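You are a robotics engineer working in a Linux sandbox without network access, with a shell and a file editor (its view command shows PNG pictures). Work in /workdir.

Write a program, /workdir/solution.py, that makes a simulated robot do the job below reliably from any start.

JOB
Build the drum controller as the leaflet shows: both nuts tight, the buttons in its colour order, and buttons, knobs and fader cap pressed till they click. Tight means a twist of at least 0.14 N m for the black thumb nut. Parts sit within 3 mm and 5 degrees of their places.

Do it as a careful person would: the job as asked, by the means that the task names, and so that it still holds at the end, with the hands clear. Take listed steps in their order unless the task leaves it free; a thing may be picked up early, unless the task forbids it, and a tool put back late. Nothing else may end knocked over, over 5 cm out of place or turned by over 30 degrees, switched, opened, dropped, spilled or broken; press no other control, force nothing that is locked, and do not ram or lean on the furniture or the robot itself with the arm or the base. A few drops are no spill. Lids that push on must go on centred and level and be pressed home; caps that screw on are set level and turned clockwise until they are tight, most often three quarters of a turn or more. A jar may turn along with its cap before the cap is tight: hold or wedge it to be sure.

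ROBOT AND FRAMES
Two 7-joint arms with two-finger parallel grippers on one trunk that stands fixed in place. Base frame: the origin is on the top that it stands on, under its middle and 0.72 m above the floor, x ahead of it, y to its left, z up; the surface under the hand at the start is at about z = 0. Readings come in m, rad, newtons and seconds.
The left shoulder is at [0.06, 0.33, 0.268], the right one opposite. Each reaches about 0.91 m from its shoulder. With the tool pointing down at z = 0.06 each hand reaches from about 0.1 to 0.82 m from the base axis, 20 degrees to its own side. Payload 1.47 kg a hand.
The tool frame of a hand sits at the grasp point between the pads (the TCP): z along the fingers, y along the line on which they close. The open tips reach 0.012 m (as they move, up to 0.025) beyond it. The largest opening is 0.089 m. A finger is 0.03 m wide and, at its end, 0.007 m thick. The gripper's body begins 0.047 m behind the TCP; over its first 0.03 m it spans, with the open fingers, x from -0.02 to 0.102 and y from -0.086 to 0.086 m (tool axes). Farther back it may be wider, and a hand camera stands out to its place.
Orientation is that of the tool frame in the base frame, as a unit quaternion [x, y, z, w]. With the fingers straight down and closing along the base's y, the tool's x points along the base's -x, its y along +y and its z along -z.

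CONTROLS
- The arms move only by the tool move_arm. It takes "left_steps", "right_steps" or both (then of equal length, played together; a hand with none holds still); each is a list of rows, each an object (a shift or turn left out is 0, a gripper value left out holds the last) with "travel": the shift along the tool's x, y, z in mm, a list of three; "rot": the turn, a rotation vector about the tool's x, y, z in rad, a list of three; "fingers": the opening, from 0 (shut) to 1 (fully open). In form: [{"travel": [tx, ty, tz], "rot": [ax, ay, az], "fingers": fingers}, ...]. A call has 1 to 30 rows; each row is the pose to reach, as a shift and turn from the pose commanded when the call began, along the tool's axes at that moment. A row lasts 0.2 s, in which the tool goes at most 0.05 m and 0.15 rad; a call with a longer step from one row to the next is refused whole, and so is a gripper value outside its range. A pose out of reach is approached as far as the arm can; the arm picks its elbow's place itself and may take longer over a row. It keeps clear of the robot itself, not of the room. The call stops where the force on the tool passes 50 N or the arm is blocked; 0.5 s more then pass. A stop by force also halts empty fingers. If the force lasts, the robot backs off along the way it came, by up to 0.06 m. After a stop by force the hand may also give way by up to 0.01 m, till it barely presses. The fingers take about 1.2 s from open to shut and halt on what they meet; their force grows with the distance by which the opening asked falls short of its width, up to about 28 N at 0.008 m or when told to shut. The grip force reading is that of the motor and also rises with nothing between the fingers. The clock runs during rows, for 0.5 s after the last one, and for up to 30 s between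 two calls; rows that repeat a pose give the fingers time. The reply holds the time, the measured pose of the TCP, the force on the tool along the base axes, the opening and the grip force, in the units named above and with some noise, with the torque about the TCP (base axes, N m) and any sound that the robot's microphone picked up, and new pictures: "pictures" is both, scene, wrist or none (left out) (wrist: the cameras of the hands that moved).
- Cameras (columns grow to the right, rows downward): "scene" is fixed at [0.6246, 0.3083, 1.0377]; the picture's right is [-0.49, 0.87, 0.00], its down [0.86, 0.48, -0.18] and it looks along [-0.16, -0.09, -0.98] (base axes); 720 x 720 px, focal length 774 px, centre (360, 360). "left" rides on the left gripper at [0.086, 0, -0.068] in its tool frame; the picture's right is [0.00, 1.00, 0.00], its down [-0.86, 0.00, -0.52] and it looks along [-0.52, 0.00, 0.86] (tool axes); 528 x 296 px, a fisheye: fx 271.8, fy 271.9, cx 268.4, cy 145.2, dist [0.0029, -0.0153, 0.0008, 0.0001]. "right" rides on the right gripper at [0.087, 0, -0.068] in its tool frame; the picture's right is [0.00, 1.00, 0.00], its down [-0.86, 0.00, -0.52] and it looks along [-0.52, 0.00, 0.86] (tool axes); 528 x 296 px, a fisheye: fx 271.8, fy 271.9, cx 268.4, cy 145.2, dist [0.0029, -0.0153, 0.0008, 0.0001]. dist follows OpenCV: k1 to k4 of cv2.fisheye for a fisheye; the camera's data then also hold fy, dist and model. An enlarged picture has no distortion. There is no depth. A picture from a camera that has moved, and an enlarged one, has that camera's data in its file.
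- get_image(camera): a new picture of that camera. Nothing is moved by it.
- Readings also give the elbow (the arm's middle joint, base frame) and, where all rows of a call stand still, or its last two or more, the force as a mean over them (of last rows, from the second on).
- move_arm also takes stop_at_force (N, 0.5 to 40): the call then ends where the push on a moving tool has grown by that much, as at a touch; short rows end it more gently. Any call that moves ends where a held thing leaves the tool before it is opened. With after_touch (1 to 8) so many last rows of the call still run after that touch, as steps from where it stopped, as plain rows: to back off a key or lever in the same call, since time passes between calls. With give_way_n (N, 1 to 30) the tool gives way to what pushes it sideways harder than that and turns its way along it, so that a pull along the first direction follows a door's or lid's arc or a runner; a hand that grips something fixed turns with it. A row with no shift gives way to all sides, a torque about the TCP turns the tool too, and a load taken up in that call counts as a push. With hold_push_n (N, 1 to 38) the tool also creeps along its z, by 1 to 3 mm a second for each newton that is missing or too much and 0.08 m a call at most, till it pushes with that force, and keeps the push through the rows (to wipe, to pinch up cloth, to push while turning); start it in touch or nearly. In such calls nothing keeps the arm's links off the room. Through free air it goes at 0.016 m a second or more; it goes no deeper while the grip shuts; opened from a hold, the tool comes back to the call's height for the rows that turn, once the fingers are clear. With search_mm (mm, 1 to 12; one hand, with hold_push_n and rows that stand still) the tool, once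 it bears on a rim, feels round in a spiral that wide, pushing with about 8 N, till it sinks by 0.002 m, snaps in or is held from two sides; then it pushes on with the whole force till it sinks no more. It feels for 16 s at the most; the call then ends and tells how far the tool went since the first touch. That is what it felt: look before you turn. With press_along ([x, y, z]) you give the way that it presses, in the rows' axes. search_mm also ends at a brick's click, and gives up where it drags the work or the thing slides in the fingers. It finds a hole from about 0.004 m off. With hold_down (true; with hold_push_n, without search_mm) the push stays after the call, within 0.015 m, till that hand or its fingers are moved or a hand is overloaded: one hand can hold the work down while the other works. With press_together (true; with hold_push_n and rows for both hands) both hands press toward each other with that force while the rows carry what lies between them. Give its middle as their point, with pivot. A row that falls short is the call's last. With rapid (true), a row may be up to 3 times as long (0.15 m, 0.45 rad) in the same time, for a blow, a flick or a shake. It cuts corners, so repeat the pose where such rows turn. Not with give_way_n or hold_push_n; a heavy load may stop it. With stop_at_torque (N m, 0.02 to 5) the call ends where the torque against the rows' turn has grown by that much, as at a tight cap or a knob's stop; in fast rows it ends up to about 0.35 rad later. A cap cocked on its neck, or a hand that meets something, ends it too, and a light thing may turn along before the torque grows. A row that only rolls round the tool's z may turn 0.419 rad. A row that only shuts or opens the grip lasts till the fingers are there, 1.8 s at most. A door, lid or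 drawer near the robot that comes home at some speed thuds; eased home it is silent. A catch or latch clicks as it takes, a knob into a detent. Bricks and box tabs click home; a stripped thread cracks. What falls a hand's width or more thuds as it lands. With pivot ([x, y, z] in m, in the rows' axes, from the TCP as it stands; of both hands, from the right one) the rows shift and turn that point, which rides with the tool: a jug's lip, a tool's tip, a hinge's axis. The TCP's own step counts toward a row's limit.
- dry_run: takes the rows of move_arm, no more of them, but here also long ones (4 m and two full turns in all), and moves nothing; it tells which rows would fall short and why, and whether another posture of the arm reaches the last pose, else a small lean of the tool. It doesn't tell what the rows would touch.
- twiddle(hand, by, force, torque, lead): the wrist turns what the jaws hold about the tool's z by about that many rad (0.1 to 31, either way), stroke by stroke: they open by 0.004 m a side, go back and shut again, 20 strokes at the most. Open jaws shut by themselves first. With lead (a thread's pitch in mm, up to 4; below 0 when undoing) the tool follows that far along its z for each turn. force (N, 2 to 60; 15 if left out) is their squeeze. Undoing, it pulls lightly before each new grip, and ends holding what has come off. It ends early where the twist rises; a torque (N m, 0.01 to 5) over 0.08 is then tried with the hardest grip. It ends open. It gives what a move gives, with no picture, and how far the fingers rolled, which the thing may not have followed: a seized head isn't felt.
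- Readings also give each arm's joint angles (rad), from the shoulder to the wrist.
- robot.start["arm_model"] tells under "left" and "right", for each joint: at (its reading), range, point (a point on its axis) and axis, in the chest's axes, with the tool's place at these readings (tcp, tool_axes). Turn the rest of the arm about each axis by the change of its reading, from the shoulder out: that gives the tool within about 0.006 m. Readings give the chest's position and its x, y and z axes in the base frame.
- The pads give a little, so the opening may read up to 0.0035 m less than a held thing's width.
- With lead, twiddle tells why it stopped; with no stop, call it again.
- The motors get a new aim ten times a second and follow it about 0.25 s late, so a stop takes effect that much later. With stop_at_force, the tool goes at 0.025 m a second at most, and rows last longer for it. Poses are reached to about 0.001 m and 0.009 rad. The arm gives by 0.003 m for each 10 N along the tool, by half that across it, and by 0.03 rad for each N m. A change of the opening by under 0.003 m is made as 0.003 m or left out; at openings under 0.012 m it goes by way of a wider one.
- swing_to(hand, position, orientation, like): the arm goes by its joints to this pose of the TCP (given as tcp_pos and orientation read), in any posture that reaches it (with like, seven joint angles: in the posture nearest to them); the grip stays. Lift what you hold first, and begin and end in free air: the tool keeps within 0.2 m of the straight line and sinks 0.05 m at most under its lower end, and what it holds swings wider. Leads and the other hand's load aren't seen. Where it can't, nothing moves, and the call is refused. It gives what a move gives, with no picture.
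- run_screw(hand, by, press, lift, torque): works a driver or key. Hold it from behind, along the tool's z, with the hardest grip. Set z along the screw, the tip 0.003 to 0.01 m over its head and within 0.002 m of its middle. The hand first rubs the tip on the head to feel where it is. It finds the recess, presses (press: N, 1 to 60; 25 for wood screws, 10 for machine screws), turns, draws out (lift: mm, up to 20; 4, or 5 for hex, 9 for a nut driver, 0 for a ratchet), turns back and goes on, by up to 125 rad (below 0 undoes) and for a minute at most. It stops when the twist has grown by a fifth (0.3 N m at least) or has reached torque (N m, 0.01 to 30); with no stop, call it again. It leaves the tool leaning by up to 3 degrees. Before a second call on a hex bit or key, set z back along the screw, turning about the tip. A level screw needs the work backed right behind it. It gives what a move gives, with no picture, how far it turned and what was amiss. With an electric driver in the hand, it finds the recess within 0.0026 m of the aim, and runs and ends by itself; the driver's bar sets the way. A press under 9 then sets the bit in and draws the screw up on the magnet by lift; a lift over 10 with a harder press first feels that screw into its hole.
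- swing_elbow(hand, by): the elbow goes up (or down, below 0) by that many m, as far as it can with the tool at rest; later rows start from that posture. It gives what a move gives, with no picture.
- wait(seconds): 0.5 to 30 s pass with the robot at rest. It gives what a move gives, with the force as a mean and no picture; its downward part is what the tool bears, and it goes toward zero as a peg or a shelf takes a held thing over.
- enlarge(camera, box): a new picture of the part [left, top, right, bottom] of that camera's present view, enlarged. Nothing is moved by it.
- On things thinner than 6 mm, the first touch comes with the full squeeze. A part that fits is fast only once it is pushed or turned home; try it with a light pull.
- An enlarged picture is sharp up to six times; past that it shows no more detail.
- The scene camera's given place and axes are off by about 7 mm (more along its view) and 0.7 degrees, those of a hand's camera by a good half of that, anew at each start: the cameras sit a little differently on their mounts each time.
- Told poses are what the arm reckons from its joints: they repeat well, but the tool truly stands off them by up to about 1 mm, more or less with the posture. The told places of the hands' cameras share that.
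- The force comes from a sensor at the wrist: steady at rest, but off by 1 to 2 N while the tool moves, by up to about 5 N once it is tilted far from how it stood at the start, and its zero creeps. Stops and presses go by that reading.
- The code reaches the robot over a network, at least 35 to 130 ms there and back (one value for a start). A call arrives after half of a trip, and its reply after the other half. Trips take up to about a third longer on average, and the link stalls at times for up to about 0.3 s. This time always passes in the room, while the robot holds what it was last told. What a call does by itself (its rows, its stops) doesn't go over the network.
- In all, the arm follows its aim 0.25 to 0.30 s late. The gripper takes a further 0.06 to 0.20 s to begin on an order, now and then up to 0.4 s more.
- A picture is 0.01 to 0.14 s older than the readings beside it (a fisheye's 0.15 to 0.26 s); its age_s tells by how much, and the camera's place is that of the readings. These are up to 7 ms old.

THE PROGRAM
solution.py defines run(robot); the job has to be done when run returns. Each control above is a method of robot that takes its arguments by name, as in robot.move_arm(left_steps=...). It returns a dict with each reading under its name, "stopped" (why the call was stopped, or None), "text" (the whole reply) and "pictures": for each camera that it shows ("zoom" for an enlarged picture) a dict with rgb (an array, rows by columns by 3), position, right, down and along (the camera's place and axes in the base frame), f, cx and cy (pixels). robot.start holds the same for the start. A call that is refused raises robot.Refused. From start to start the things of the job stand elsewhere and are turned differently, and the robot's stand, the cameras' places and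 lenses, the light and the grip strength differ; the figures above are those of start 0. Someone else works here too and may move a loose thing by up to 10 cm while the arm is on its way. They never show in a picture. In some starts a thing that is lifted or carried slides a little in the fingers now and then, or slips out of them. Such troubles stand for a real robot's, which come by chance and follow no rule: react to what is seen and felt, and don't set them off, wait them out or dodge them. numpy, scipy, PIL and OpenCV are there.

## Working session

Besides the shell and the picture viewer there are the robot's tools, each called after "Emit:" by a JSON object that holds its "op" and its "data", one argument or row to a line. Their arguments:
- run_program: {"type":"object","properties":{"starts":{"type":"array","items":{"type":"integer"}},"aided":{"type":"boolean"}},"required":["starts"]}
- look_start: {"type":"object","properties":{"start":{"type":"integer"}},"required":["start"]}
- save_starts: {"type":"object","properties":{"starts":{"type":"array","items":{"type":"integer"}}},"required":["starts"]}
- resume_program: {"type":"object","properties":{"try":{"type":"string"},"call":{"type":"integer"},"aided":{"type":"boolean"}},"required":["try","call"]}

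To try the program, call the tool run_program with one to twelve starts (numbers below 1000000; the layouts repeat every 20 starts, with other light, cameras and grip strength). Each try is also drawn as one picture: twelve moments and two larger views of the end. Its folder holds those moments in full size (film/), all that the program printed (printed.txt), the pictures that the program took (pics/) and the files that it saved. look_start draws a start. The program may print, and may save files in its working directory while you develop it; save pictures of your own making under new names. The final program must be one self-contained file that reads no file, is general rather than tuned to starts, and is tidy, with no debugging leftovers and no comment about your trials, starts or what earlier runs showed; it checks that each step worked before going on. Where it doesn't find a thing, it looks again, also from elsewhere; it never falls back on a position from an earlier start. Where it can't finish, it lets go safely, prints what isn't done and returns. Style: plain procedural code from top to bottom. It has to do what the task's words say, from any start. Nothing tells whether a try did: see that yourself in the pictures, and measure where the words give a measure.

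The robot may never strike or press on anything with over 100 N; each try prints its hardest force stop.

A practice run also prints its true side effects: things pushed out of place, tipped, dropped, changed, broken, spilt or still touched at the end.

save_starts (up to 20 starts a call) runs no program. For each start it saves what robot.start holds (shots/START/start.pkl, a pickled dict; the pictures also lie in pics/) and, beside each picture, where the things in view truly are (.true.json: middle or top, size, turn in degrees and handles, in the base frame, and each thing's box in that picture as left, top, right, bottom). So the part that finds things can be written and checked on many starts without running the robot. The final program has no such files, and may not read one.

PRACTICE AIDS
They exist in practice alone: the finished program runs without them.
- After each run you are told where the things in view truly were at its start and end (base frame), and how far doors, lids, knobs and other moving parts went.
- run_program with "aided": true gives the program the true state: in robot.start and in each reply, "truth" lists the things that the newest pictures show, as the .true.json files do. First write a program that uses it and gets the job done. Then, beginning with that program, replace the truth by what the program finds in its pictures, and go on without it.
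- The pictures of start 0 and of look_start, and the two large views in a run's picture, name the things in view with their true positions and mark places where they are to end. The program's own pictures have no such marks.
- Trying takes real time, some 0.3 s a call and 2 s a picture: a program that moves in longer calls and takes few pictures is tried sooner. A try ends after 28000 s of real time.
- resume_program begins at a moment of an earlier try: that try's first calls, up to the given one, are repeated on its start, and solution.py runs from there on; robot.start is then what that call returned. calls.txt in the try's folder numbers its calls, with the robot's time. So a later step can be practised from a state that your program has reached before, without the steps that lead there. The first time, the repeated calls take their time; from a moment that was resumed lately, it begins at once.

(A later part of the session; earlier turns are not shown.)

```bash
cd /workdir && cat src/30_arm.py src/40_motion.py src/50_camera.py src/55_colour.py
```

```text
# ---------------------------------------------------------------- arm model and obstacles

def read_arm(start, hand):
    model = start["arm_model"][hand]
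    chest = pose_of(start["chest position"], np.transpose(start["chest axes"]))
    axis = unit(np.array(model["axis"]) @ chest[:3, :3].T)
    cross = np.array([np.cross(np.eye(3), a) for a in axis])
    tool = Rotation.from_matrix(np.transpose(model["tool_axes"])).as_matrix()
    return SimpleNamespace(at=np.array(model["at"]), limits=np.array(model["range"]), axis=axis,
                           cross=cross, point=placed(chest, model["point"]),
                           tool=chest @ pose_of(model["tcp"], tool))


def forward(arm, joints):
    """For rows of joint angles: the tool poses, and the axes and points of the joints."""
    link = np.tile(np.eye(4), (len(joints), 1, 1))
    axes, points = [], []
    for i in range(7):
        axes.append(link[:, :3, :3] @ arm.axis[i])
        points.append(link[:, :3, :3] @ arm.point[i] + link[:, :3, 3])
        angle = (joints[:, i] - arm.at[i])[:, None, None]
        step = np.tile(np.eye(4), (len(joints), 1, 1))
        step[:, :3, :3] += (np.sin(angle) * arm.cross[i]
                            + (1 - np.cos(angle)) * (arm.cross[i] @ arm.cross[i]))
        step[:, :3, 3] = arm.point[i] - step[:, :3, :3] @ arm.point[i]
        link = link @ step
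    return link @ arm.tool, np.stack(axes, 1), np.stack(points, 1)


def solve_joints(arm, tools, seeds, rounds=40):
    """Joint angles near the seeds that reach the tool poses, and which of them do."""
    joints = seeds.copy()
    low, high = arm.limits[:, 0] + 0.1, arm.limits[:, 1] - 0.1
    for i in range(rounds):
        reached, axes, points = forward(arm, joints)
        twist = rotation_vector(tools[:, :3, :3] @ reached[:, :3, :3].transpose(0, 2, 1))
        error = np.hstack([tools[:, :3, 3] - reached[:, :3, 3], 0.25 * twist])
        jacobian = np.concatenate([np.cross(axes, reached[:, None, :3, 3] - points),
                                   0.25 * axes], 2)
        square = jacobian.transpose(0, 2, 1) @ jacobian + 1e-4 * np.eye(6)
        upright = -0.2 * joints * [0, 0, 1, 0, 0.3, 0, 0] * (i < rounds - 10)
        wanted = error - np.einsum("nij,ni->nj", jacobian, upright)
        step = upright + (jacobian @ np.linalg.solve(square, wanted[..., None]))[..., 0]
        joints += step / np.maximum(1, np.abs(step).max(1, keepdims=True) / 0.4)
        joints[:, :6] = np.clip(joints[:, :6], low[:6], high[:6])
        joints[:, 6] = (joints[:, 6] + np.pi) % (2 * np.pi) - np.pi
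    return joints, (length(error) < 0.5 * MM) & (np.abs(joints[:, 6]) < high[6] - 0.1)


def fingertip(width):
    """How far the fingertips reach beyond the TCP at this opening."""
    return np.sqrt(0.055 ** 2 - (width / 2 - 0.009) ** 2) - 0.030


def finger_points(width):
    points = []
    for back in (0, 0.003, 0.007, 0.012, 0.019, 0.028, 0.04):
        for x in np.linspace(-0.015, 0.015, 9 if back < 0.01 else 5):
            for y in (width / 2, width / 2 + 0.007 + 0.15 * back):
                points += [(x, side * y, fingertip(width) - back) for side in (-1, 1)]
    return np.array(points)


def hand_balls(width):
    """Balls (x, y, z, radius) in the tool frame that cover the hand behind its fingers."""
    balls = [(0.097, 0, -0.078, 0.021), (0.07, 0, -0.10, 0.012),
             (0, 0, -0.15, 0.042), (0, 0, -0.19, 0.046)]
    for side in (-1, 1):
        balls += [(0, side * (width / 2 + 0.019), fingertip(width) - 0.05, 0.014),
                  (0, side * (width / 2 + 0.032), -0.048, 0.016)]
        balls += [(-0.05, side * 0.012, z, 0.009) for z in (-0.086, -0.111)]
    balls += [(x, y, z, 0.02) for x in (-0.014, 0.016) for y in (-0.034, 0, 0.034)
              for z in (-0.066, -0.105)]
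    return np.array(balls)


def arm_balls(arm, joints):
    """Middles and radii of balls that cover the elbow, the forearm and the wrist."""
    tools, axes, points = forward(arm, joints)
    elbow, wrist = points[:, 3], points[:, 5]
    forearm = axes[:, 4] * np.sign(np.sum(axes[:, 4] * (elbow - wrist), 1))[:, None]
    middles = [elbow, wrist + 0.29 * forearm, wrist + 0.2 * forearm, wrist + 0.1 * forearm, wrist,
               tools[:, :3, 3] - 0.245 * tools[:, :3, 2]]
    return np.stack(middles, 1), np.array([0.09, 0.07, 0.06, 0.075, 0.075, 0.055])


def box(pose, low, high):
    low, high = np.array(low), np.array(high)
    return inverse(pose @ shift(*(low + high) / 2)), (high - low) / 2, False


def cylinder(pose, radius, low, high):
    half = np.array([radius, (high - low) / 2])
    return inverse(pose @ shift(z=(low + high) / 2)), half, True


def solid_corners(solid, margin):
    to_solid, half, is_round = solid
    half = half + margin
    rim = half[0] * circle(16) if is_round else half[:2] * [(1, 1), (1, -1), (-1, 1), (-1, -1)]
    return placed(inverse(to_solid), np.vstack([at_height(rim, side * half[-1]) for side in (-1, 1)]))


def clearance(solids, points):
    """The distance from each point to the nearest solid, below zero inside one."""
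    nearest = np.full(points.shape[:-1], np.inf)
    for to_solid, half, is_round in solids:
        local = np.abs(placed(to_solid, points))
        if is_round:
            local = np.stack([np.hypot(local[..., 0], local[..., 1]), local[..., 2]], -1)
        outside = local - half
        nearest = np.minimum(nearest, length(np.maximum(outside, 0))
                             + np.minimum(outside.max(-1), 0))
    return nearest


def solids_near(solids, point, radius):
    return [solid for solid in solids if clearance([solid], np.array([point]))[0] < radius]


def carried(tools, points):
    return points @ tools[:, :3, :3].transpose(0, 2, 1) + tools[:, None, :3, 3]


def finger_room(solids, tools, width):
    return clearance(solids, carried(tools, finger_points(width))).min(1)


def hand_room(solids, tools, width):
    balls = hand_balls(width)
    return (clearance(solids, carried(tools, balls[:, :3])) - balls[:, 3]).min(1)


def arm_room(job, solids, joints):
    middles, radii = arm_balls(job.arm, joints)
    return (clearance(solids, middles) - radii).min(1)


def postures(job, tools, solids):
    """The best posture for each tool pose, and its cost, infinite where there is none."""
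    wrist = tools[:, :3, 3] - 0.245 * tools[:, :3, 2] - job.arm.point[0]
    best, costs = np.zeros((len(tools), 7)), np.full(len(tools), np.inf)
    for forearm_roll in (0.0, 1.2, -1.2):
        seeds = np.tile([0, 0.2, 0, 1.9, forearm_roll, 0.9, 0], (len(tools), 1))
        seeds[:, 0] = np.arctan2(wrist[:, 1], wrist[:, 0]) * job.arm.axis[0, 2]
        joints, reached = solve_joints(job.arm, tools, seeds)
        size = np.abs(joints)
        cost = (0.5 * size[:, 2] ** 2 + 0.25 * size[:, 4] ** 2 + 0.04 * size[:, 6] ** 2
                + 4 * np.maximum(size[:, 6] - 2.4, 0) + 4 * np.maximum(0.9 - joints[:, 3], 0)
                + 4 * np.maximum(joints[:, 3] - 2.85, 0) + np.maximum(size[:, 0] - 1.4, 0))
        cost[~reached | (joints[:, 3] < 0.55) | (arm_room(job, solids, joints) < 0.005)] = np.inf
        best[cost < costs] = joints[cost < costs]
        costs = np.minimum(cost, costs)
    return best, costs


# ---------------------------------------------------------------- moving the hand

def command(job, name, **arguments):
    job.reading = getattr(job.robot, name)(**arguments)
    job.sounds += str(job.reading.get("heard", ""))
    return job.reading


def tool_pose(job):
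    axes = Rotation.from_quat(job.reading["left_orientation"]).as_matrix()
    return pose_of(job.reading["left_tcp_pos"], axes)


def joint_angles(job):
    return np.array(job.reading["left_joint angles"])


def opening(job):
    return job.reading["left_width"]


def rest(job, seconds=1.0):
    return command(job, "wait", seconds=seconds)


def set_fingers(job, width):
    share = float(np.clip(width / FULL_OPENING, 0, 1))
    return command(job, "move_arm", left_steps=[{"fingers": share}])


def rows_toward(start, goal, pace):
    step = inverse(start) @ goal
    travel, twist = step[:3, 3], rotation_vector(step[:3, :3])
    count = int(np.clip(np.ceil(max(length(travel) / pace, length(twist) / 0.1)), 1, 30))
    return [{"travel": (travel / MM * share).tolist(), "rot": (twist * share).tolist()}
            for share in np.arange(1, count + 1) / count]


def glide(job, goal, pace=0.02, touch=None):
    """Moves the tool straight to a pose. Tells whether a force stopped it on the way."""
    if length(job.aim[:3, 3] - tool_pose(job)[:3, 3]) > 4 * MM:
        job.aim = tool_pose(job)
    guard = {} if touch is None else {"stop_at_force": touch}
    reply = command(job, "move_arm", left_steps=rows_toward(job.aim, goal, pace), **guard)
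    job.aim = tool_pose(job) if reply["stopped"] else goal
    return bool(reply["stopped"])


def swing(job, joints, goal):
    quaternion = Rotation.from_matrix(goal[:3, :3]).as_quat()
    reply = command(job, "swing_to", hand="left", position=goal[:3, 3].tolist(),
                    orientation=quaternion.tolist(), like=joints.tolist())
    job.aim = tool_pose(job) if reply["stopped"] else goal
    if reply["stopped"]:
        raise Trouble("the arm was stopped on its way")


def way_is_clear(job, solids, start, end, load):
    joints = start + np.linspace(0, 1, 40)[:, None] * (end - start)
    tools = forward(job.arm, joints)[0]
    room = np.minimum.reduce([finger_room(solids, tools, opening(job)),
                              hand_room(solids, tools, opening(job)),
                              arm_room(job, solids, joints),
                              clearance(solids, carried(tools, load)).min(1)])
    ramp = np.minimum(room[0] + np.linspace(-3, 60, 40) * MM, room[-1] + np.linspace(60, -3, 40) * MM)
    return np.all(room > np.minimum(ramp, 0.015))


def raised(job, joints, height):
    """A posture near the given one with the tool that much higher."""
    tool = shift(z=height) @ forward(job.arm, joints[None])[0]
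    return solve_joints(job.arm, tool, joints[None], rounds=10)[0][0]


def travel(job, goal, joints=None, load=np.zeros((1, 3))):
    """Swings the tool to a pose in free air, over what stands between. The load is points in
    the tool frame."""
    solids = obstacles(job)
    if joints is None:
        (joints,), (cost,) = postures(job, goal[None], solids)
        if not np.isfinite(cost):
            raise Trouble("a pose is out of reach")
    now = joint_angles(job)
    middle = (now + joints) / 2
    ways = [[now, joints]]
    for height in (0.03, 0.06, 0.1, 0.15, 0.22):
        first, last = raised(job, now, height), raised(job, joints, height)
        ways += [[now, raised(job, middle, height), joints], [now, first, joints],
                 [now, last, joints], [now, first, last, joints]]
    for way in ways:
        if all(way_is_clear(job, solids, a, b, load) for a, b in zip(way, way[1:])):
            break
    else:
        raise Trouble("no clear way leads to a pose")
    stops = []
    for a, b in zip(way, way[1:]):
        pieces = int(np.ceil(np.abs(b - a)[:6].max() / 1.2 + 1e-6))
        stops += [a + (b - a) * (i + 1) / pieces for i in range(pieces)]
    try:
        for stop in stops[:-1]:
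            swing(job, stop, forward(job.arm, stop[None])[0][0])
        swing(job, joints, goal)
    except job.robot.Refused as refusal:
        raise Trouble(f"the arm refused a pose ({refusal})") from None


def park_right_arm(job):
    """Lifts the right hand over the leaflet and turns that arm away from the work."""
    start = job.robot.start
    arm = read_arm(start, "right")
    tool = shift(z=max(0.42 - arm.tool[2, 3], 0)) @ arm.tool
    command(job, "move_arm", right_steps=rows_toward(arm.tool, tool, 0.03))
    joints = np.array(job.reading["right_joint angles"])
    reach = tool[:3, 3] - arm.point[0]
    joints[0] -= (np.arctan2(reach[1], reach[0]) + 0.2) * arm.axis[0, 2]
    tool = forward(arm, joints[None])[0][0]
    command(job, "swing_to", hand="right", position=tool[:3, 3].tolist(),
            orientation=Rotation.from_matrix(tool[:3, :3]).as_quat().tolist(), like=joints.tolist())


# ---------------------------------------------------------------- pictures

def camera_pose(picture):
    axes = np.transpose([picture["right"], picture["down"], picture["along"]])
    return pose_of(picture["position"], Rotation.from_matrix(axes).as_matrix())


def view_of(picture, correction):
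    """An undistorted picture with its camera's pose, as told and as corrected."""
    told = camera_pose(picture)
    return SimpleNamespace(told=told, pose=told @ correction, focal=picture["f"],
                           centre=np.array([picture["cx"], picture["cy"]]) - 0.5,
                           rgb=np.asarray(picture["rgb"], np.float32))


def project(view, points):
    local = (np.asarray(points) - view.pose[:3, 3]) @ view.pose[:3, :3]
    return view.centre + view.focal * local[..., :2] / np.maximum(local[..., 2:], 1e-3)


def on_plane(view, pixels, z):
    """Where the rays through these pixels meet the level z."""
    rays = at_height((pixels - view.centre) / view.focal, 1) @ view.pose[:3, :3].T
    return view.pose[:3, 3] + rays * ((z - view.pose[2, 3]) / np.minimum(rays[..., 2:], -1e-3))


def pixels_per_metre(view, point):
    return view.focal / placed(inverse(view.pose), point)[2]


def sample(image, pixels, outside=np.nan):
    pixels = np.clip(pixels, -1e4, 1e4).astype(np.float32)
    return cv2.remap(image, pixels[..., 0], pixels[..., 1], cv2.INTER_LINEAR,
                     borderMode=cv2.BORDER_CONSTANT, borderValue=(outside,) * 4)


def grid_on(pose, half, step):
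    """Points of a grid on the plane z = 0 of a pose; rows run along y, columns along x."""
    x, y = (np.arange(-round(h / step), round(h / step) + 1) * step for h in half)
    return placed(pose, at_height(np.stack(np.meshgrid(x, y), -1), 0))


def flattened(view, image, grid):
    """The image as it lies on a grid, not-a-number where it does not reach."""
    middle = grid[grid.shape[0] // 2, grid.shape[1] // 2]
    spacing = length(grid[0, 1] - grid[0, 0]) * pixels_per_metre(view, middle)
    if 1.5 < spacing < 20:
        image = cv2.GaussianBlur(image, (0, 0), 0.4 * spacing)
    return sample(image, project(view, grid))


def enlarged(job, camera, pixel, half, correction):
    rows, columns = np.shape(job.robot.start["pictures"][camera]["rgb"])[:2]
    half = int(np.clip(half, 44, rows // 2))
    u, v = (int(np.clip(p, half, size - half)) for p, size in zip(pixel, (columns, rows)))
    reply = job.robot.enlarge(camera=camera, box=[u - half, v - half, u + half, v + half])
    return view_of(reply["pictures"]["zoom"], correction)


def hand_view(job, point, radius):
    """An enlarged picture from the hand's camera of that much around a point."""
    lens, tool = job.robot.start["pictures"]["left"], tool_pose(job)
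    local = placed(inverse(tool @ job.mount @ job.correction), point)
    off_axis = np.arctan2(length(local[:2]), local[2])
    pixel = np.array([lens["cx"], lens["cy"]]) + lens["f"] * off_axis * unit(local[:2])
    half = lens["f"] * np.arctan(radius / length(local))
    view = enlarged(job, "left", pixel, half, job.correction)
    view.hidden = finger_mask(view, tool, opening(job))
    return view


def finger_mask(view, tool, width):
    mask = np.zeros(view.rgb.shape[:2], np.uint8)
    tip = fingertip(width)
    body = [(x, y, z) for x in (-0.034, 0.034) for y in (-0.052, 0.052) for z in (-0.046, -0.085)]
    fill_hull(mask, project(view, placed(tool, body)))
    for side in (-1, 1):
        finger = [(x, side * (width / 2 + y), z) for x in (-0.0168, 0.0168)
                  for y, z in ((-0.0008, tip + 0.001), (0.009, tip + 0.001), (0.013, tip - 0.04),
                               (-0.0008, tip - 0.04))]
        knuckle = [(x, side * (width / 2 + y), z) for x in (-0.017, 0.017)
                   for y, z in ((-0.001, tip - 0.036), (0.018, tip - 0.036), (0.05, -0.05), (-0.02, -0.05))]
        for corners in (finger, knuckle):
            fill_hull(mask, project(view, placed(tool, corners)))
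    return mask > 0


def fill_hull(mask, pixels):
    hull = cv2.convexHull(np.clip(pixels, -3e4, 3e4).astype(np.float32))
    cv2.fillConvexPoly(mask, np.round(hull * 16).astype(np.int32), 1, shift=4)


def without_solids(view, solids):
    """The view in which these solids count as hiding what lies behind them."""
    mask = view.hidden.astype(np.uint8)
    for solid in solids:
        corners = solid_corners(solid, MM)
        if placed(inverse(view.pose), corners)[:, 2].min() > 0.01:
            fill_hull(mask, project(view, corners))
    return SimpleNamespace(**{**vars(view), "hidden": mask > 0})


def scene_view(job):
    view = view_of(job.robot.get_image(camera="scene")["pictures"]["scene"], np.eye(4))
    view.hidden = np.zeros(view.rgb.shape[:2], bool)
    return view


def looking_poses(job, point, distance, yaws, leans):
    """Tool poses from which the hand's camera sees a point, a little above its axis."""
    ahead = placed(job.mount, unit(np.array([0, -0.1, 1])) * distance)
    return np.array([shift(*point) @ hand_down(yaw, lean) @ shift(*-ahead)
                     for yaw in yaws for lean in leans])


def go_to_best(job, tools, penalties=0.0):
    """Travels to the handiest of these tool poses and comes to rest there."""
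    solids = obstacles(job)
    joints, costs = postures(job, tools, solids)
    costs = costs + penalties + 0.05 * length(joints - joint_angles(job))
    room = np.minimum(finger_room(solids, tools, opening(job)), hand_room(solids, tools, opening(job)))
    costs[room < 0.015] = np.inf
    for i in np.argsort(costs)[:4]:
        if np.isfinite(costs[i]):
            try:
                travel(job, tools[i], joints[i])
            except Trouble:
                continue
            rest(job)
            return
    raise Trouble("no pose to look from is in reach")


def look_down_at(job, point, distance, yaws=angles(24)):
    """Brings the hand's camera over a point, as straight above it as the arm allows."""
    leans = np.radians([25, 10, 40, -5, -20, -35])
    tools = looking_poses(job, point, distance, yaws, leans)
    go_to_best(job, tools, np.tile(2 * (leans - 25 * DEG) ** 2, len(yaws)))


def find_edges(image, pixels, normals, reach):
    """Searches along each normal for the strongest edge, a rising one in a plain image and
    any in a coloured one. Gives the offsets in pixels and the edges' strengths."""
    steps = np.arange(-np.ceil(reach) - 2, np.ceil(reach) + 2.1, 0.5)
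    profiles = sample(image, pixels[:, None] + steps[:, None] * normals[:, None])
    slopes = ndimage.gaussian_filter1d(profiles, 1.6, axis=1, order=1, truncate=2.5)[:, 3:-3] * 2
    slopes = np.nan_to_num(length(slopes) if slopes.ndim == 3 else slopes)
    steps = steps[3:-3]
    peaks = (slopes[:, 1:-1] >= slopes[:, :-2]) & (slopes[:, 1:-1] > slopes[:, 2:])
    merit = slopes[:, 1:-1] * peaks * np.exp(-0.5 * (steps[1:-1] / reach) ** 2)
    rows, best = np.arange(len(pixels)), merit.argmax(1) + 1
    before, peak, after = (slopes[rows, best + i] for i in (-1, 0, 1))
    fraction = 0.5 * (after - before) / np.maximum(2 * peak - before - after, 1e-9)
    return steps[best] + 0.5 * np.clip(fraction, -1, 1), peak * (merit.max(1) > 0)


def nudged(pose, change):
    """The pose shifted and turned about its own origin by six numbers along the base axes."""
    return pose_of(pose[:3, 3] + change[:3], turn(*change[3:])[:3, :3] @ pose[:3, :3])


def fit_outline(pose, sights, outline, reaches, leeway):
    """Moves a pose until its outline lies on edges in the pictures. A sight is a view and its
    image, the leeway tells how free each of the six motions is. Gives the pose and the share of
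    the outline in view that has an edge on it."""
    for reach in reaches:
        slopes, gaps, weights = [], [], []
        for view, image in sights:
            points, normals = outline(view, pose)
            pixels = project(view, points)
            seen = sample((~view.hidden).astype(np.float32), pixels[:, None], 0)[:, 0] > 0.99
            if seen.sum() < 5:
                continue
            points, normals, pixels = points[seen], normals[seen], pixels[seen]
            scale = pixels_per_metre(view, pose[:3, 3])
            offsets, strengths = find_edges(image, pixels, normals, max(reach * scale, 1.5))
            local = placed(inverse(pose), points)
            moved = [project(view, placed(nudged(pose, 1e-4 * e), local)) for e in np.eye(6)]
            slopes.append(np.einsum("kni,ni->nk", moved - pixels, normals) / 1e-4 / scale)
            gaps.append(offsets / scale)
            weights.append(np.clip(strengths / EDGE_STRENGTH, 0, 1) ** 2)
        if not gaps:
            return pose, 0.0
        gaps, weights = np.hstack(gaps), np.hstack(weights)
        slopes = np.column_stack([np.vstack(slopes) * leeway, np.full(len(gaps), EDGE_BLEED)])
        change = np.zeros(7)
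        for spread in np.array([1, 0.5, 0.3, 0.2]) * reach:
            trust = weights / (1 + ((gaps - slopes @ change) / spread) ** 2) ** 2 / MM ** 2
            change = np.linalg.solve((slopes.T * trust) @ slopes + np.eye(7), (slopes.T * trust) @ gaps)
        pose = nudged(pose, change[:6] * leeway)
    return pose, np.mean(weights * (np.abs(gaps - slopes @ change) < 0.5 * reach))


# ---------------------------------------------------------------- colours

# Shades as (red over green, blue over green, brightness), in logarithms against the blue board.
PALETTE = {
    "board": [(0, 0, 0), (0.07, -0.06, -0.5), (0.05, -0.02, -0.9)],
    "wood": [(0.44, -0.53, 0.3), (0.47, -0.58, -0.2), (0.5, -0.6, -0.7), (0.33, -0.48, 0.5)],
    "floor": [(0.36, -0.4, 0)],
    "white": [(0.24, -0.27, 0.7), (0.3, -0.35, 0.4)],
    "black": [(0.28, -0.24, -0.5), (0.2, -0.14, -1.2), (0.42, -0.33, -1.3)],
    "blue": [(-0.2, 0.2, 0), (-0.25, 0.23, -0.6)],
    "green": [(-0.4, -0.7, -0.4), (-0.05, -0.5, 0.2)],
    "red": [(1.25, -0.4, -0.4), (0.9, -0.3, 0.1)],
    "orange": [(0.68, -0.7, 0.25), (0.87, -0.95, -0.4)],
    "yellow": [(0.28, -0.9, 0.4), (0.47, -1.25, -0.1)],
}


def shades(job, view, blur=1.0):
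    """A picture as shades, in which light and shadow count for less than colour."""
    logs = np.log((cv2.GaussianBlur(view.rgb, (0, 0), blur) + 6) / (job.board_rgb + 6))
    return (logs @ [[1, 0, 0.1], [-1, -1, 0.1], [0, 1, 0.1]]).astype(np.float32)


def colour_masks(job, view):
    image = shades(job, view)
    gaps = [np.min([length(image - np.float32(shade) * np.float32([1, 1, 0.3])) for shade in group], 0)
            for group in PALETTE.values()]
    nearest = np.argmin(gaps, 0)
    return {colour: (nearest == i) & ~view.hidden for i, colour in enumerate(PALETTE)}


def board_colour(views, board):
    grid = grid_on(board, np.subtract(BOARD_HALF, 0.02), 5 * MM)
    rgb = np.nan_to_num(np.vstack([sample(view.rgb, project(view, grid)) for view in views]))
    return np.median(rgb[(rgb[..., 2] > 1.05 * rgb[..., 0]) & (rgb[..., 2] > rgb[..., 1])], 0)
```

```bash
cd /workdir && cat src/60_assembly.py src/70_parts.py
```

```text
# ---------------------------------------------------------------- finding the large things

def blueness(view):
    return 100 * np.log((view.rgb[..., 2] + 8) / (view.rgb[..., 0] + 8))


def rectangle_edge(half, step):
    """Points on a rectangle's sides and their inward normals."""
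    points, normals = [], []
    for axis in (0, 1):
        along = np.arange(-half[1 - axis] + step, half[1 - axis] - step / 2, step)
        for side in (-1, 1):
            points += [np.roll((side * half[axis], a), axis) for a in along]
            normals += [np.roll((-side, 0), axis)] * len(along)
    return np.array(points), np.array(normals, float)


def flat_outline(points, normals):
    """The outline of a flat figure, in the form that fit_outline asks for."""
    along = normals[:, ::-1] * [1, -1]

    def outline(view, pose):
        spots, ahead, inside = (project(view, placed(pose, at_height(points + 1e-4 * step, 0)))
                                for step in (0, along, normals))
        across = unit(ahead - spots)[:, ::-1] * [1, -1]
        across *= np.sign(np.sum(across * (inside - spots), 1))[:, None]
        return placed(pose, at_height(points, 0)), across
    return outline


def find_board(view):
    """The rough pose of the blue work board, its y axis toward the leaflet, or None."""
    step = 4 * MM
    grid = grid_on(shift(0.55, 0.2, BOARD_TOP), (0.6, 0.5), step)
    blue = np.nan_to_num(flattened(view, blueness(view), grid), nan=-99) > 12
    blue = ndimage.binary_opening(ndimage.binary_closing(blue, iterations=1))
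    labels, count = ndimage.label(blue)
    if count == 0:
        return None
    largest = labels == np.argmax(np.bincount(labels[blue]))
    middle, sides, angle = cv2.minAreaRect(grid[largest][:, :2].astype(np.float32))
    if abs(max(sides) - 2 * BOARD_HALF[0]) > 0.08 or abs(min(sides) - 2 * BOARD_HALF[1]) > 0.06:
        return None
    yaw = angle * DEG + (sides[0] < sides[1]) * np.pi / 2
    return level_pose(*middle, BOARD_TOP, yaw + np.pi * (np.cos(yaw) > 0))


def ring_response(view, grid):
    """How much the circuit board looks like a contact ring around each point of a grid."""
    step = length(grid[0, 1] - grid[0, 0])
    radii = length(grid_on(np.eye(4), (0.01, 0.01), step))
    template = np.clip((0.85 * MM - np.abs(radii - 6.35 * MM)) / step + 0.5, 0, 1)
    template += np.clip((2 * MM - radii) / step + 0.5, 0, 1)
    yellow = np.nan_to_num(flattened(view, view.rgb[..., 0] - 0.6 * view.rgb[..., 2], grid))
    yellow += (np.indices(yellow.shape).sum(0) % 2).astype(np.float32) * 4
    match = cv2.matchTemplate(yellow, template.astype(np.float32), cv2.TM_CCOEFF_NORMED)
    return np.pad(match, len(template) // 2)


def find_rings(view, around, half):
    """The middles of the contact rings in view within so much of a point."""
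    grid = grid_on(shift(*around[:2], CIRCUIT_TOP), (half, half), 0.4 * MM)
    match = ring_response(view, grid)
    rings = []
    for row, column in np.argwhere((match == ndimage.maximum_filter(match, 31)) & (match > 0.6)):
        ring = grid[row, column].copy()
        for axis, (a, b, c) in enumerate((match[row, column - 1:column + 2], match[row - 1:row + 2, column])):
            ring[axis] += 0.4 * MM * 0.5 * (c - a) / max(2 * b - a - c, 1e-6)
        rings.append(ring)
    return np.reshape(rings, (-1, 3))


def greenness_at(view, points):
    rgb = sample(view.rgb, project(view, points)[:, None])[:, 0] + 8
    return np.nansum(np.log(rgb[:, 1] / rgb[:, 0]) > 0.03)


def find_case(view, around, half=0.16):
    """The pose of the open case from its contact rings, and the rings that belong to it."""
    rings = find_rings(view, around, half)
    circuit = at_height([(x, y) for x in np.linspace(-0.07, 0.07, 8) for y in (0.017, 0.025)],
                        CIRCUIT_TOP - CASE_TOP)
    best, most = (None, [], []), 5
    for a in rings:
        for b in rings[np.abs(length(rings - a) - 0.042) < 2.5 * MM]:
            for hole in BUTTON_HOLES:
                case = level_pose(*a[:2], CASE_TOP, np.arctan2(*(b - a)[1::-1])) @ shift(*-hole)
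                gaps = length(placed(case, at_height(BUTTON_HOLES, 0))[:, None, :2] - rings[:, :2])
                found = gaps.min(1) < 5 * MM
                if found.sum() >= 5:
                    merit = found.sum() + greenness_at(view, placed(case, circuit)) / 8
                    if merit > most:
                        best, most = (case, np.flatnonzero(found), rings[gaps.argmin(1)[found]]), merit
    case, numbers, rings = best
    if case is not None:
        model, seen = BUTTON_HOLES[numbers] @ [1, 1j], rings[:, :2] @ [1, 1j]
        yaw = np.angle(np.vdot(model - model.mean(), seen - seen.mean()))
        middle = seen.mean() - np.exp(1j * yaw) * model.mean()
        case = level_pose(middle.real, middle.imag, CASE_TOP, yaw)
    return case, numbers, rings


def solve_calibration(sightings, case):
    """The camera's true place on its mount and the case's pose, from rings seen in several
    views, and how far the rings are then off in each view."""
    def poses(x):
        return shift(*x[:3]) @ turn(*x[3:6]), nudged(case, np.array([*x[6:9], 0, 0, x[9]]))

    def gaps(x):
        correction, pose = poses(x)
        rings = placed(pose, at_height(BUTTON_HOLES, CIRCUIT_TOP - CASE_TOP))
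        for view, _, _ in sightings:
            view.pose = view.told @ correction
        return [(project(view, rings[numbers]) - pixels) / pixels_per_metre(view, pose[:3, 3])
                for view, numbers, pixels in sightings]

    def residuals(x):
        views = [np.vstack([(gap - gap.mean(0)) / (0.06 * MM), gap.mean(0) / (0.2 * MM)]) for gap in gaps(x)]
        return np.hstack([np.vstack(views).ravel(), x[:3] / 0.004, x[3:6] / 0.007, x[8] / (0.5 * MM)])

    x = least_squares(residuals, np.zeros(10), x_scale=MM, loss="soft_l1").x
    return (*poses(x), np.array([length(gap).mean() for gap in gaps(x)]))


def calibrate_camera(job):
    """Looks at the case's contact rings from all round to learn how the camera sits."""
    middle = placed(job.case, (0, -0.023, CIRCUIT_TOP - CASE_TOP))
    outward = np.arctan2(*(middle - job.arm.point[0])[1::-1])
    sightings = []
    for yaw, lean, distance in ((-130, 0, 0.2), (-65, 0, 0.2), (0, 0, 0.2), (0, -20, 0.22),
                                (65, 0, 0.2), (130, 0, 0.2), (90, 0, 0.3)):
        try:
            go_to_best(job, looking_poses(job, middle, distance, [outward + yaw * DEG], [lean * DEG]))
        except Trouble:
            continue
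        view = hand_view(job, middle, 0.085)
        case, numbers, rings = find_case(view, middle, 0.1)
        if case is None or length(case[:3, 3] - job.case[:3, 3]) > 0.02:
            continue
        sightings.append((view, numbers, project(view, rings)))
    if len(sightings) < 5:
        raise Trouble("the contact rings were seen too seldom")
    correction, case, gaps = solve_calibration(sightings, job.case)
    if gaps.max() > 1.2 * MM:
        raise Trouble("the views of the contact rings disagree")
    job.correction, job.case = correction, level_pose(*case[:2, 3], CASE_TOP, yaw_of(case))


def plate_edge():
    """Points on the edges of the plate's face and normals that point onto the face."""
    slot, into_slot = rectangle_edge(SLOT_HALF, 1.25 * MM)
    pieces = [rectangle_edge(PLATE_HALF, 5 * MM), (LEVER + slot, -into_slot)]
    for middles, radius, count in ((BUTTON_HOLES, 0.0121, 28), (STUDS, 0.0034, 12), (SHAFTS, 0.004, 12)):
        pieces += [(middle + radius * circle(count), circle(count)) for middle in middles]
    return [np.vstack(column) for column in zip(*pieces)]


def search_plate(view, around, half, yaws):
    """The level pose near a point at which the plate's edges best match the picture."""
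    step = 1.5 * MM
    grid = grid_on(shift(*around), (half + 0.14, half + 0.14), step)
    red = flattened(view, np.where(view.hidden, np.nan, np.log(view.rgb[..., 0] + 10)), grid)
    slopes = np.nan_to_num(np.dstack([ndimage.gaussian_filter(red, 1.0, order=order, truncate=2)
                                      for order in ((0, 1), (1, 0))]))
    slopes = (slopes / (length(slopes)[..., None] + 0.03)).astype(np.float32)
    size, most, best = round(0.14 / step), -np.inf, None
    for yaw in yaws:
        points, normals = (vectors @ turn(z=yaw)[:2, :2].T for vectors in plate_edge())
        kernel = np.zeros((2 * size + 1, 2 * size + 1, 2), np.float32)
        np.add.at(kernel, tuple(np.round(points / step).astype(int).T[::-1] + size), normals)
        _, merit, _, (column, row) = cv2.minMaxLoc(cv2.matchTemplate(slopes, kernel, cv2.TM_CCORR))
        if merit > most:
            most, best = merit, level_pose(*grid[row + size, column + size], yaw)
    return best


def fit_plate(views, plate, leeway=LEVEL, reaches=(3, 2, 2, 1, 0.7)):
    sights = [(without_solids(view, handle_solids(plate)), view.rgb[..., 0]) for view in views]
    return fit_outline(plate, sights, flat_outline(*plate_edge()), np.array(reaches) * MM, leeway)


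def fit_board(views, board):
    sights = [(view, blueness(view)) for view in views]
    edge = flat_outline(*rectangle_edge(np.subtract(BOARD_HALF, BOARD_RIM), 5 * MM))
    return fit_outline(board, sights, edge, np.array([30, 20, 10, 5, 3]) * MM, 3 * LEVEL)


def find_leaflet(job, views):
    """The leaflet as a solid, from the white paper behind the board, or None."""
    ground = job.board @ shift(z=-BOARD_TOP)
    grid = grid_on(ground @ shift(y=0.26), (0.4, 0.1), 2 * MM)
    paper = np.any([sample(colour_masks(job, view)["white"].astype(np.float32), project(view, grid), 0) > 0.5
                    for view in views], 0)
    labels, _ = ndimage.label(ndimage.binary_opening(ndimage.binary_closing(paper), iterations=2))
    points = placed(inverse(ground), grid[(labels > 0) & (np.bincount(labels.ravel())[labels] > 400)])
    if len(points) == 0:
        return None
    feet = []
    for yaw in np.radians(np.arange(-30, 31)):
        local = placed(turn(z=-yaw), points)
        feet.append((yaw, local[local[:, 1] < local[:, 1].min() + 6 * MM]))
    yaw, foot = max(feet, key=lambda entry: len(entry[1]))
    return leaflet_solid(ground @ turn(z=yaw) @ shift(y=foot[:, 1].min() - 5 * MM),
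                         foot[:, 0].max() - LEAFLET_WIDTH - 0.03, foot[:, 0].min() + LEAFLET_WIDTH + 0.03)


# ---------------------------------------------------------------- the small parts

def turned_piece(*rings):
    """The corners of a convex piece from its rings (radius, height) in millimetres."""
    return np.vstack([at_height(radius * circle(32), z) for radius, z in rings]) * MM


def bevelled_block(half, bevel):
    """The corners of a block that stands on the origin, from its half sizes in millimetres."""
    signs = np.array([(x, y, z) for x in (-1, 1) for y in (-1, 1) for z in (-1, 1)])
    return (np.vstack([signs * (half - bevel * (1 - axis)) for axis in np.eye(3)]) + UP * half[2]) * MM


def all_round(pose, count=24, share=1.0):
    return [turn(z=yaw * share) @ pose for yaw in angles(count)]


def shape_of(name, pieces, **details):
    """A kind of part, made of convex pieces. Its details are
    rests: the turns in which it can lie;
    top: points on the rim of its top face and the directions in which the rim runs there;
    marks: the middles of faces, their normals, and whether they are dark (-1) or bright (1);
    waist: the heights between which it is widest;
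    grip: the height of the fingertips and the opening when it is held from above;
    mouth, seat: the height of its foot over the plate as it starts to go in, and when home."""
    corners = np.vstack(pieces)
    height = corners[:, 2].max()
    return SimpleNamespace(name=name, pieces=pieces, corners=corners, height=height,
                           middle=UP * height / 2, **details)


ON_END = [np.eye(4), turn(x=np.pi)]
BUTTON = shape_of(
    "button", [turned_piece((10.2, 0), (12, 1.8), (12, 18)), turned_piece((14.5, 18), (14.5, 20.1)),
               turned_piece((11.5, 20.1), (11.5, 29.1), (10.1, 30.6))],
    rests=ON_END + all_round(turn(y=81.5 * DEG)), top=(0.01 * circle(40), circle(40)), marks=[],
    waist=(0.018, 0.0201), grip=(0.0213, 0.023), mouth=0.0, rest=-0.017, seat=-0.018)
NUT = shape_of(
    "thumb nut", [turned_piece((6.85, 0), (6.85, 4)),
                  turned_piece((10.8, 4), (11.05, 4.8), (11.05, 13.1), (10.4, 13.95))],
    rests=ON_END + all_round(turn(y=90 * DEG)), top=(0.0104 * circle(40), circle(40)), marks=[],
    waist=(0.0048, 0.0131), grip=(0.004, 0.022), mouth=0.01, rest=0.006, seat=0.0)
KNOB = shape_of(
    "knob", [turned_piece((9.7, 0), (10.2, 1), (10.2, 15.4), (8.8, 17.1))],
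    rests=ON_END + all_round(turn(y=90 * DEG), 12, 0.5), top=(0.0087 * circle(40), circle(40)),
    marks=[((0, 0, 0), -UP, -1), ((0, 0, 0.017), UP, 0)],
    waist=(0.001, 0.0154), grip=(0.004, 0.02), mouth=0.012, rest=0.003, seat=0.001)
CAP = shape_of(
    "fader cap", [bevelled_block((6.95, 10.9, 7.5), 0.4)],
    rests=[rest for side in (turn(), turn(y=90 * DEG), turn(x=90 * DEG)) for rest in all_round(side, 14, 0.5)],
    top=rectangle_edge((0.0068, 0.0108), 1.5 * MM),
    marks=[((0, 0, 0), -UP, -1), ((0, 0, 0.015), UP, 1),
           ((0.007, 0, 0.0075), (1, 0, 0), 0), ((-0.007, 0, 0.0075), (-1, 0, 0), 0)],
    waist=(0.0005, 0.0145), grip=(0.003, 0.022), mouth=0.01, rest=0.0045, seat=0.003)
SHAPES = {"black": (NUT, CAP), "orange": (KNOB,),
          **{colour: (BUTTON,) for colour in ("red", "yellow", "white", "blue", "green")}}


def middle_of(part):
    return placed(part.pose, part.shape.middle)


def tilt_of(pose):
    return np.arccos(np.clip(pose[2, 2], -1, 1))


def part_solids(parts):
    solids = []
    for part in parts:
        for piece in part.shape.pieces:
            low, high = piece.min(0), piece.max(0)
            solids.append(box(part.pose, low, high) if part.shape is CAP
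                          else cylinder(part.pose, high[0], low[2], high[2]))
    return solids


def silhouette(shape, count=120):
    """The outline of a part, in the form that fit_outline asks for."""
    def outline(view, pose):
        hulls = []
        for piece in shape.pieces:
            corners = placed(pose, piece)
            corners = corners[cv2.convexHull(project(view, corners).astype(np.float32), returnPoints=False)[:, 0]]
            ahead = np.roll(corners, -1, 0)
            sides = project(view, ahead) - project(view, corners)
            hulls.append((corners, ahead, length(sides), unit(sides)[:, ::-1] * [-1, 1]))
        starts, ends, spans, normals = (np.concatenate(column) for column in zip(*hulls))
        way = (np.arange(count) + 0.5) / count * spans.sum()
        side = np.searchsorted(np.cumsum(spans), way)
        points = ends[side] + (starts - ends)[side] * ((np.cumsum(spans)[side] - way) / spans[side])[:, None]
        pixels, bare = project(view, points), np.ones(count, bool)
        for corners, _, _, inward in hulls:
            bare &= (pixels @ inward.T - np.sum(project(view, corners) * inward, 1)).min(1) < 0.05
        return points[bare], normals[side][bare]
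    return outline


def patch(view, point, step=0.5 * MM, size=160):
    """The part of a view around a point, at a fixed scale."""
    scale = 1 / (step * pixels_per_metre(view, point))
    corner = project(view, point) - size / 2 / scale
    pixels = corner + np.indices((size, size)).T / scale
    return SimpleNamespace(pose=view.pose, focal=view.focal * scale, centre=(view.centre - corner) * scale,
                           rgb=sample(cv2.GaussianBlur(view.rgb, (0, 0), 0.4 / scale), pixels, 0),
                           hidden=sample(view.hidden.astype(np.float32), pixels, 1) > 0)


def edge_maps(job, view, colour):
    """For 16 directions, how much each pixel looks like an edge that leads into this colour."""
    image = shades(job, view, 0.6)
    mask = cv2.GaussianBlur(colour_masks(job, view)[colour].astype(np.float32), (0, 0), 1)
    (image_y, image_x), (mask_y, mask_x) = np.gradient(image, axis=(0, 1)), np.gradient(mask)
    hidden = ndimage.binary_dilation(view.hidden, iterations=2)
    maps = []
    for x, y in circle(16):
        edge = length(x * image_x + y * image_y) - length(y * image_x - x * image_y)
        entry = x * mask_x + y * mask_y - np.abs(y * mask_x - x * mask_y)
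        both = 0.5 * np.clip(edge / 0.04, 0, 1) + 0.5 * np.clip(entry / 0.2, 0, 1)
        maps.append(cv2.GaussianBlur(np.where(hidden, 0.3, both), (0, 0), 0.8))
    return np.array(maps)


def match_outline(sights, shape, pose, shifts=np.zeros((1, 3))):
    """How well a part's outline lies on edge maps, from 0 to 1, for each shift of its pose."""
    scores = []
    for view, maps in sights:
        points, normals = silhouette(shape, 80)(view, pose)
        moves = project(view, points.mean(0) + shifts) - project(view, points.mean(0))
        pixels = np.clip(project(view, points) + moves[:, None] + 0.5, 0, len(maps[0]) - 1).astype(int)
        directions = np.round(np.arctan2(normals[:, 1], normals[:, 0]) * 8 / np.pi).astype(int)
        scores.append(maps[directions, pixels[..., 1], pixels[..., 0]].mean(1))
    return np.mean(scores, 0)


def floors_near(job, point):
    """The heights of what a part near this point may lie on."""
    heights = []
    for pose, half in ((job.plate, PLATE_HALF), (job.board, BOARD_HALF)):
        outside = np.inf if pose is None else (np.abs(placed(inverse(pose), point)[:2]) - half).max()
        if outside < 0.02:
            heights.append(pose[2, 3])
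        if outside < -0.015:
            return heights
    return heights + [0.0]


def resting_poses(job, sights, colour, point):
    """The ways in which a part of this colour may lie near a point, the best match first."""
    shifts = grid_on(np.eye(4), (0.012, 0.012), MM).reshape(-1, 3)
    first = sights[0][0]
    found = []
    for shape in SHAPES[colour]:
        for rest in shape.rests:
            for floor in floors_near(job, point):
                pose = rest @ shift(*-shape.middle)
                height = floor - placed(pose, shape.corners)[:, 2].min()
                pose = shift(*on_plane(first, project(first, point), height)) @ pose
                scores = match_outline(sights, shape, pose, shifts)
                found.append(SimpleNamespace(colour=colour, shape=shape, score=scores.max(), exact=False, moved=False,
                                             pose=shift(*shifts[scores.argmax()]) @ pose))
    return sorted(found, key=lambda part: -part.score)


def edge_sights(job, views, colour, point):
    return [(view, edge_maps(job, view, colour)) for view in (patch(view, point) for view in views)]


def fit_part(sights, shape, pose, leeway, reaches, with_top=True):
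    """Fits a part's outline, and the rim of its top where that shows, to edges within reaches
    that are given in millimetres."""
    def outline(view, middle):
        lines = [silhouette(shape)(view, middle @ shift(*-shape.middle))]
        if with_top and unit(view.pose[:3, 3] - middle[:3, 3]) @ middle[:3, 2] > 0.3:
            lines.append(flat_outline(*shape.top)(view, middle @ shift(*shape.middle)))
        return [np.vstack(column) for column in zip(*lines)]
    middle, _ = fit_outline(pose @ shift(*shape.middle), sights, outline, np.array(reaches) * MM, leeway)
    return middle @ shift(*-shape.middle)


def shade_sights(job, views):
    return [(view, 400 * shades(job, view)) for view in views]


def open_ground(job, view):
    """The pixels of a view in which a loose part could show."""
    pixels = np.indices((66, 66)).T * 8 + 3.5
    spots = np.stack([on_plane(view, pixels, z) for z in (0.012, 0.024, 0.036, 0.048, 0.1, 0.15)])
    on_board = placed(inverse(job.board), on_plane(view, pixels, 0))
    room = np.minimum.reduce([clearance(large_solids(job), spots).min(0) - 3 * MM,
                              on_board[..., 1] - TABLE_EDGE, on_plane(view, pixels, 0)[..., 0] - 0.04])
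    return cv2.resize(room, view.hidden.shape) > 0


def blobs(job, view, mask):
    """Where the patches of a mask lie that have the size of a part."""
    scale = pixels_per_metre(view, on_plane(view, np.array(mask.shape) / 2, 0.02))
    disc = cv2.getStructuringElement(cv2.MORPH_ELLIPSE, (2 * round(1.5 * MM * scale) + 1,) * 2)
    mask = cv2.morphologyEx(cv2.morphologyEx(mask.astype(np.uint8), cv2.MORPH_CLOSE, disc), cv2.MORPH_OPEN, disc)
    _, _, boxes, middles = cv2.connectedComponentsWithStats(mask)
    return [on_plane(view, middle, 0.018) for middle, area in zip(middles[1:], boxes[1:, 4])
            if 0.009 < np.sqrt(area) / scale < 0.06]


def spot_parts(job, view, colours=tuple(SHAPES)):
    """The loose parts that show in a view, roughly placed."""
    masks, ground = colour_masks(job, view), open_ground(job, view)
    found = [resting_poses(job, edge_sights(job, [view], colour, point), colour, point)[0]
             for colour in colours for point in blobs(job, view, masks[colour] & ground)]
    return [part for part in found if part.score > 0.3]


def distinct(parts):
    """Of several sightings in one place, the best."""
    kept = []
    for part in sorted(parts, key=lambda part: -part.score):
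        if all(length((middle_of(part) - middle_of(other))[:2]) > 0.017 for other in kept):
            kept.append(part)
    return kept


def mark_misfit(views, shape, pose):
    """How badly the middles of a part's faces agree with its holes and lines, from 0 to 1."""
    misfits, weights = [0.25], [0.05]
    for view in views:
        for middle, normal, expected in shape.marks:
            facing = unit(view.pose[:3, 3] - placed(pose, middle)) @ pose[:3, :3] @ normal
            if facing > 0.2:
                across = np.eye(3)[np.argsort(np.abs(normal))[:2]]
                spots = middle + np.stack([0.4 * circle(8), 5.7 * circle(8)]) * MM @ across
                inner, outer = np.median(sample(view.rgb, project(view, placed(pose, spots)), 0).mean(2), 1)
                misfits.append(min((np.clip(2 * np.log((inner + 6) / (outer + 6)), -1, 1) - expected) ** 2, 1))
                weights.append(facing)
    return np.average(misfits, weights=weights)


def look_alikes(shape, pose):
    """The poses in which a part has nearly the same outline."""
    quarters = {CAP.name: (0, 1, 2, 3), KNOB.name: (0, 2)}.get(shape.name, (0,))
    return [pose @ shift(*shape.middle) @ turn(y=k * np.pi / 2) @ shift(*-shape.middle) for k in quarters]


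def gap_below(job, shape, pose):
    """How far a part would hover over what bears it, below zero where it would sink in."""
    return clearance(supports(job), placed(pose, shape.corners)).min()


def stood_upright(job, pose):
    floor = min(floors_near(job, pose[:3, 3]), key=lambda height: abs(height - pose[2, 3]))
    return level_pose(*pose[:2, 3], floor, yaw_of(pose))


def identify(job, views, colour, point):
    """The part of this colour near a point and its exact pose, from close views."""
    sights = edge_sights(job, views, colour, point)
    guesses = resting_poses(job, sights, colour, point)
    starts = [guesses[0]]
    for guess in guesses:
        if len(starts) < 6 and guess.score > 0.6 * guesses[0].score and not any(
                guess.shape is other.shape and np.trace(guess.pose[:3, :3].T @ other.pose[:3, :3]) > 2.5
                for other in starts):
            starts.append(guess)
    coarse, fine = shade_sights(job, [view for view, _ in sights]), shade_sights(job, views)
    found = []
    for start in starts:
        shape = start.shape
        rough = fit_part(coarse, shape, start.pose, LOOSE, (3, 3, 2, 2, 1.5, 1.5, 1), with_top=False)
        for pose in look_alikes(shape, rough):
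            pose = fit_part(fine, shape, pose, LOOSE, (1, 0.7), with_top=False)
            pose = fit_part(fine, shape, pose, LOOSE, (0.7, 0.5, 0.5))
            if tilt_of(pose) < 7 * DEG:
                pose = fit_part(fine, shape, stood_upright(job, pose), LEVEL, (1, 0.7, 0.5))
            score = (match_outline(sights, shape, pose)[0] - 0.2 * mark_misfit(views, shape, pose)
                     - 0.03 * np.clip(abs(gap_below(job, shape, pose)) / MM - 1, 0, 4))
            found.append(SimpleNamespace(colour=colour, shape=shape, pose=pose, score=score, exact=True))
    return sorted(found, key=lambda part: -part.score)
```

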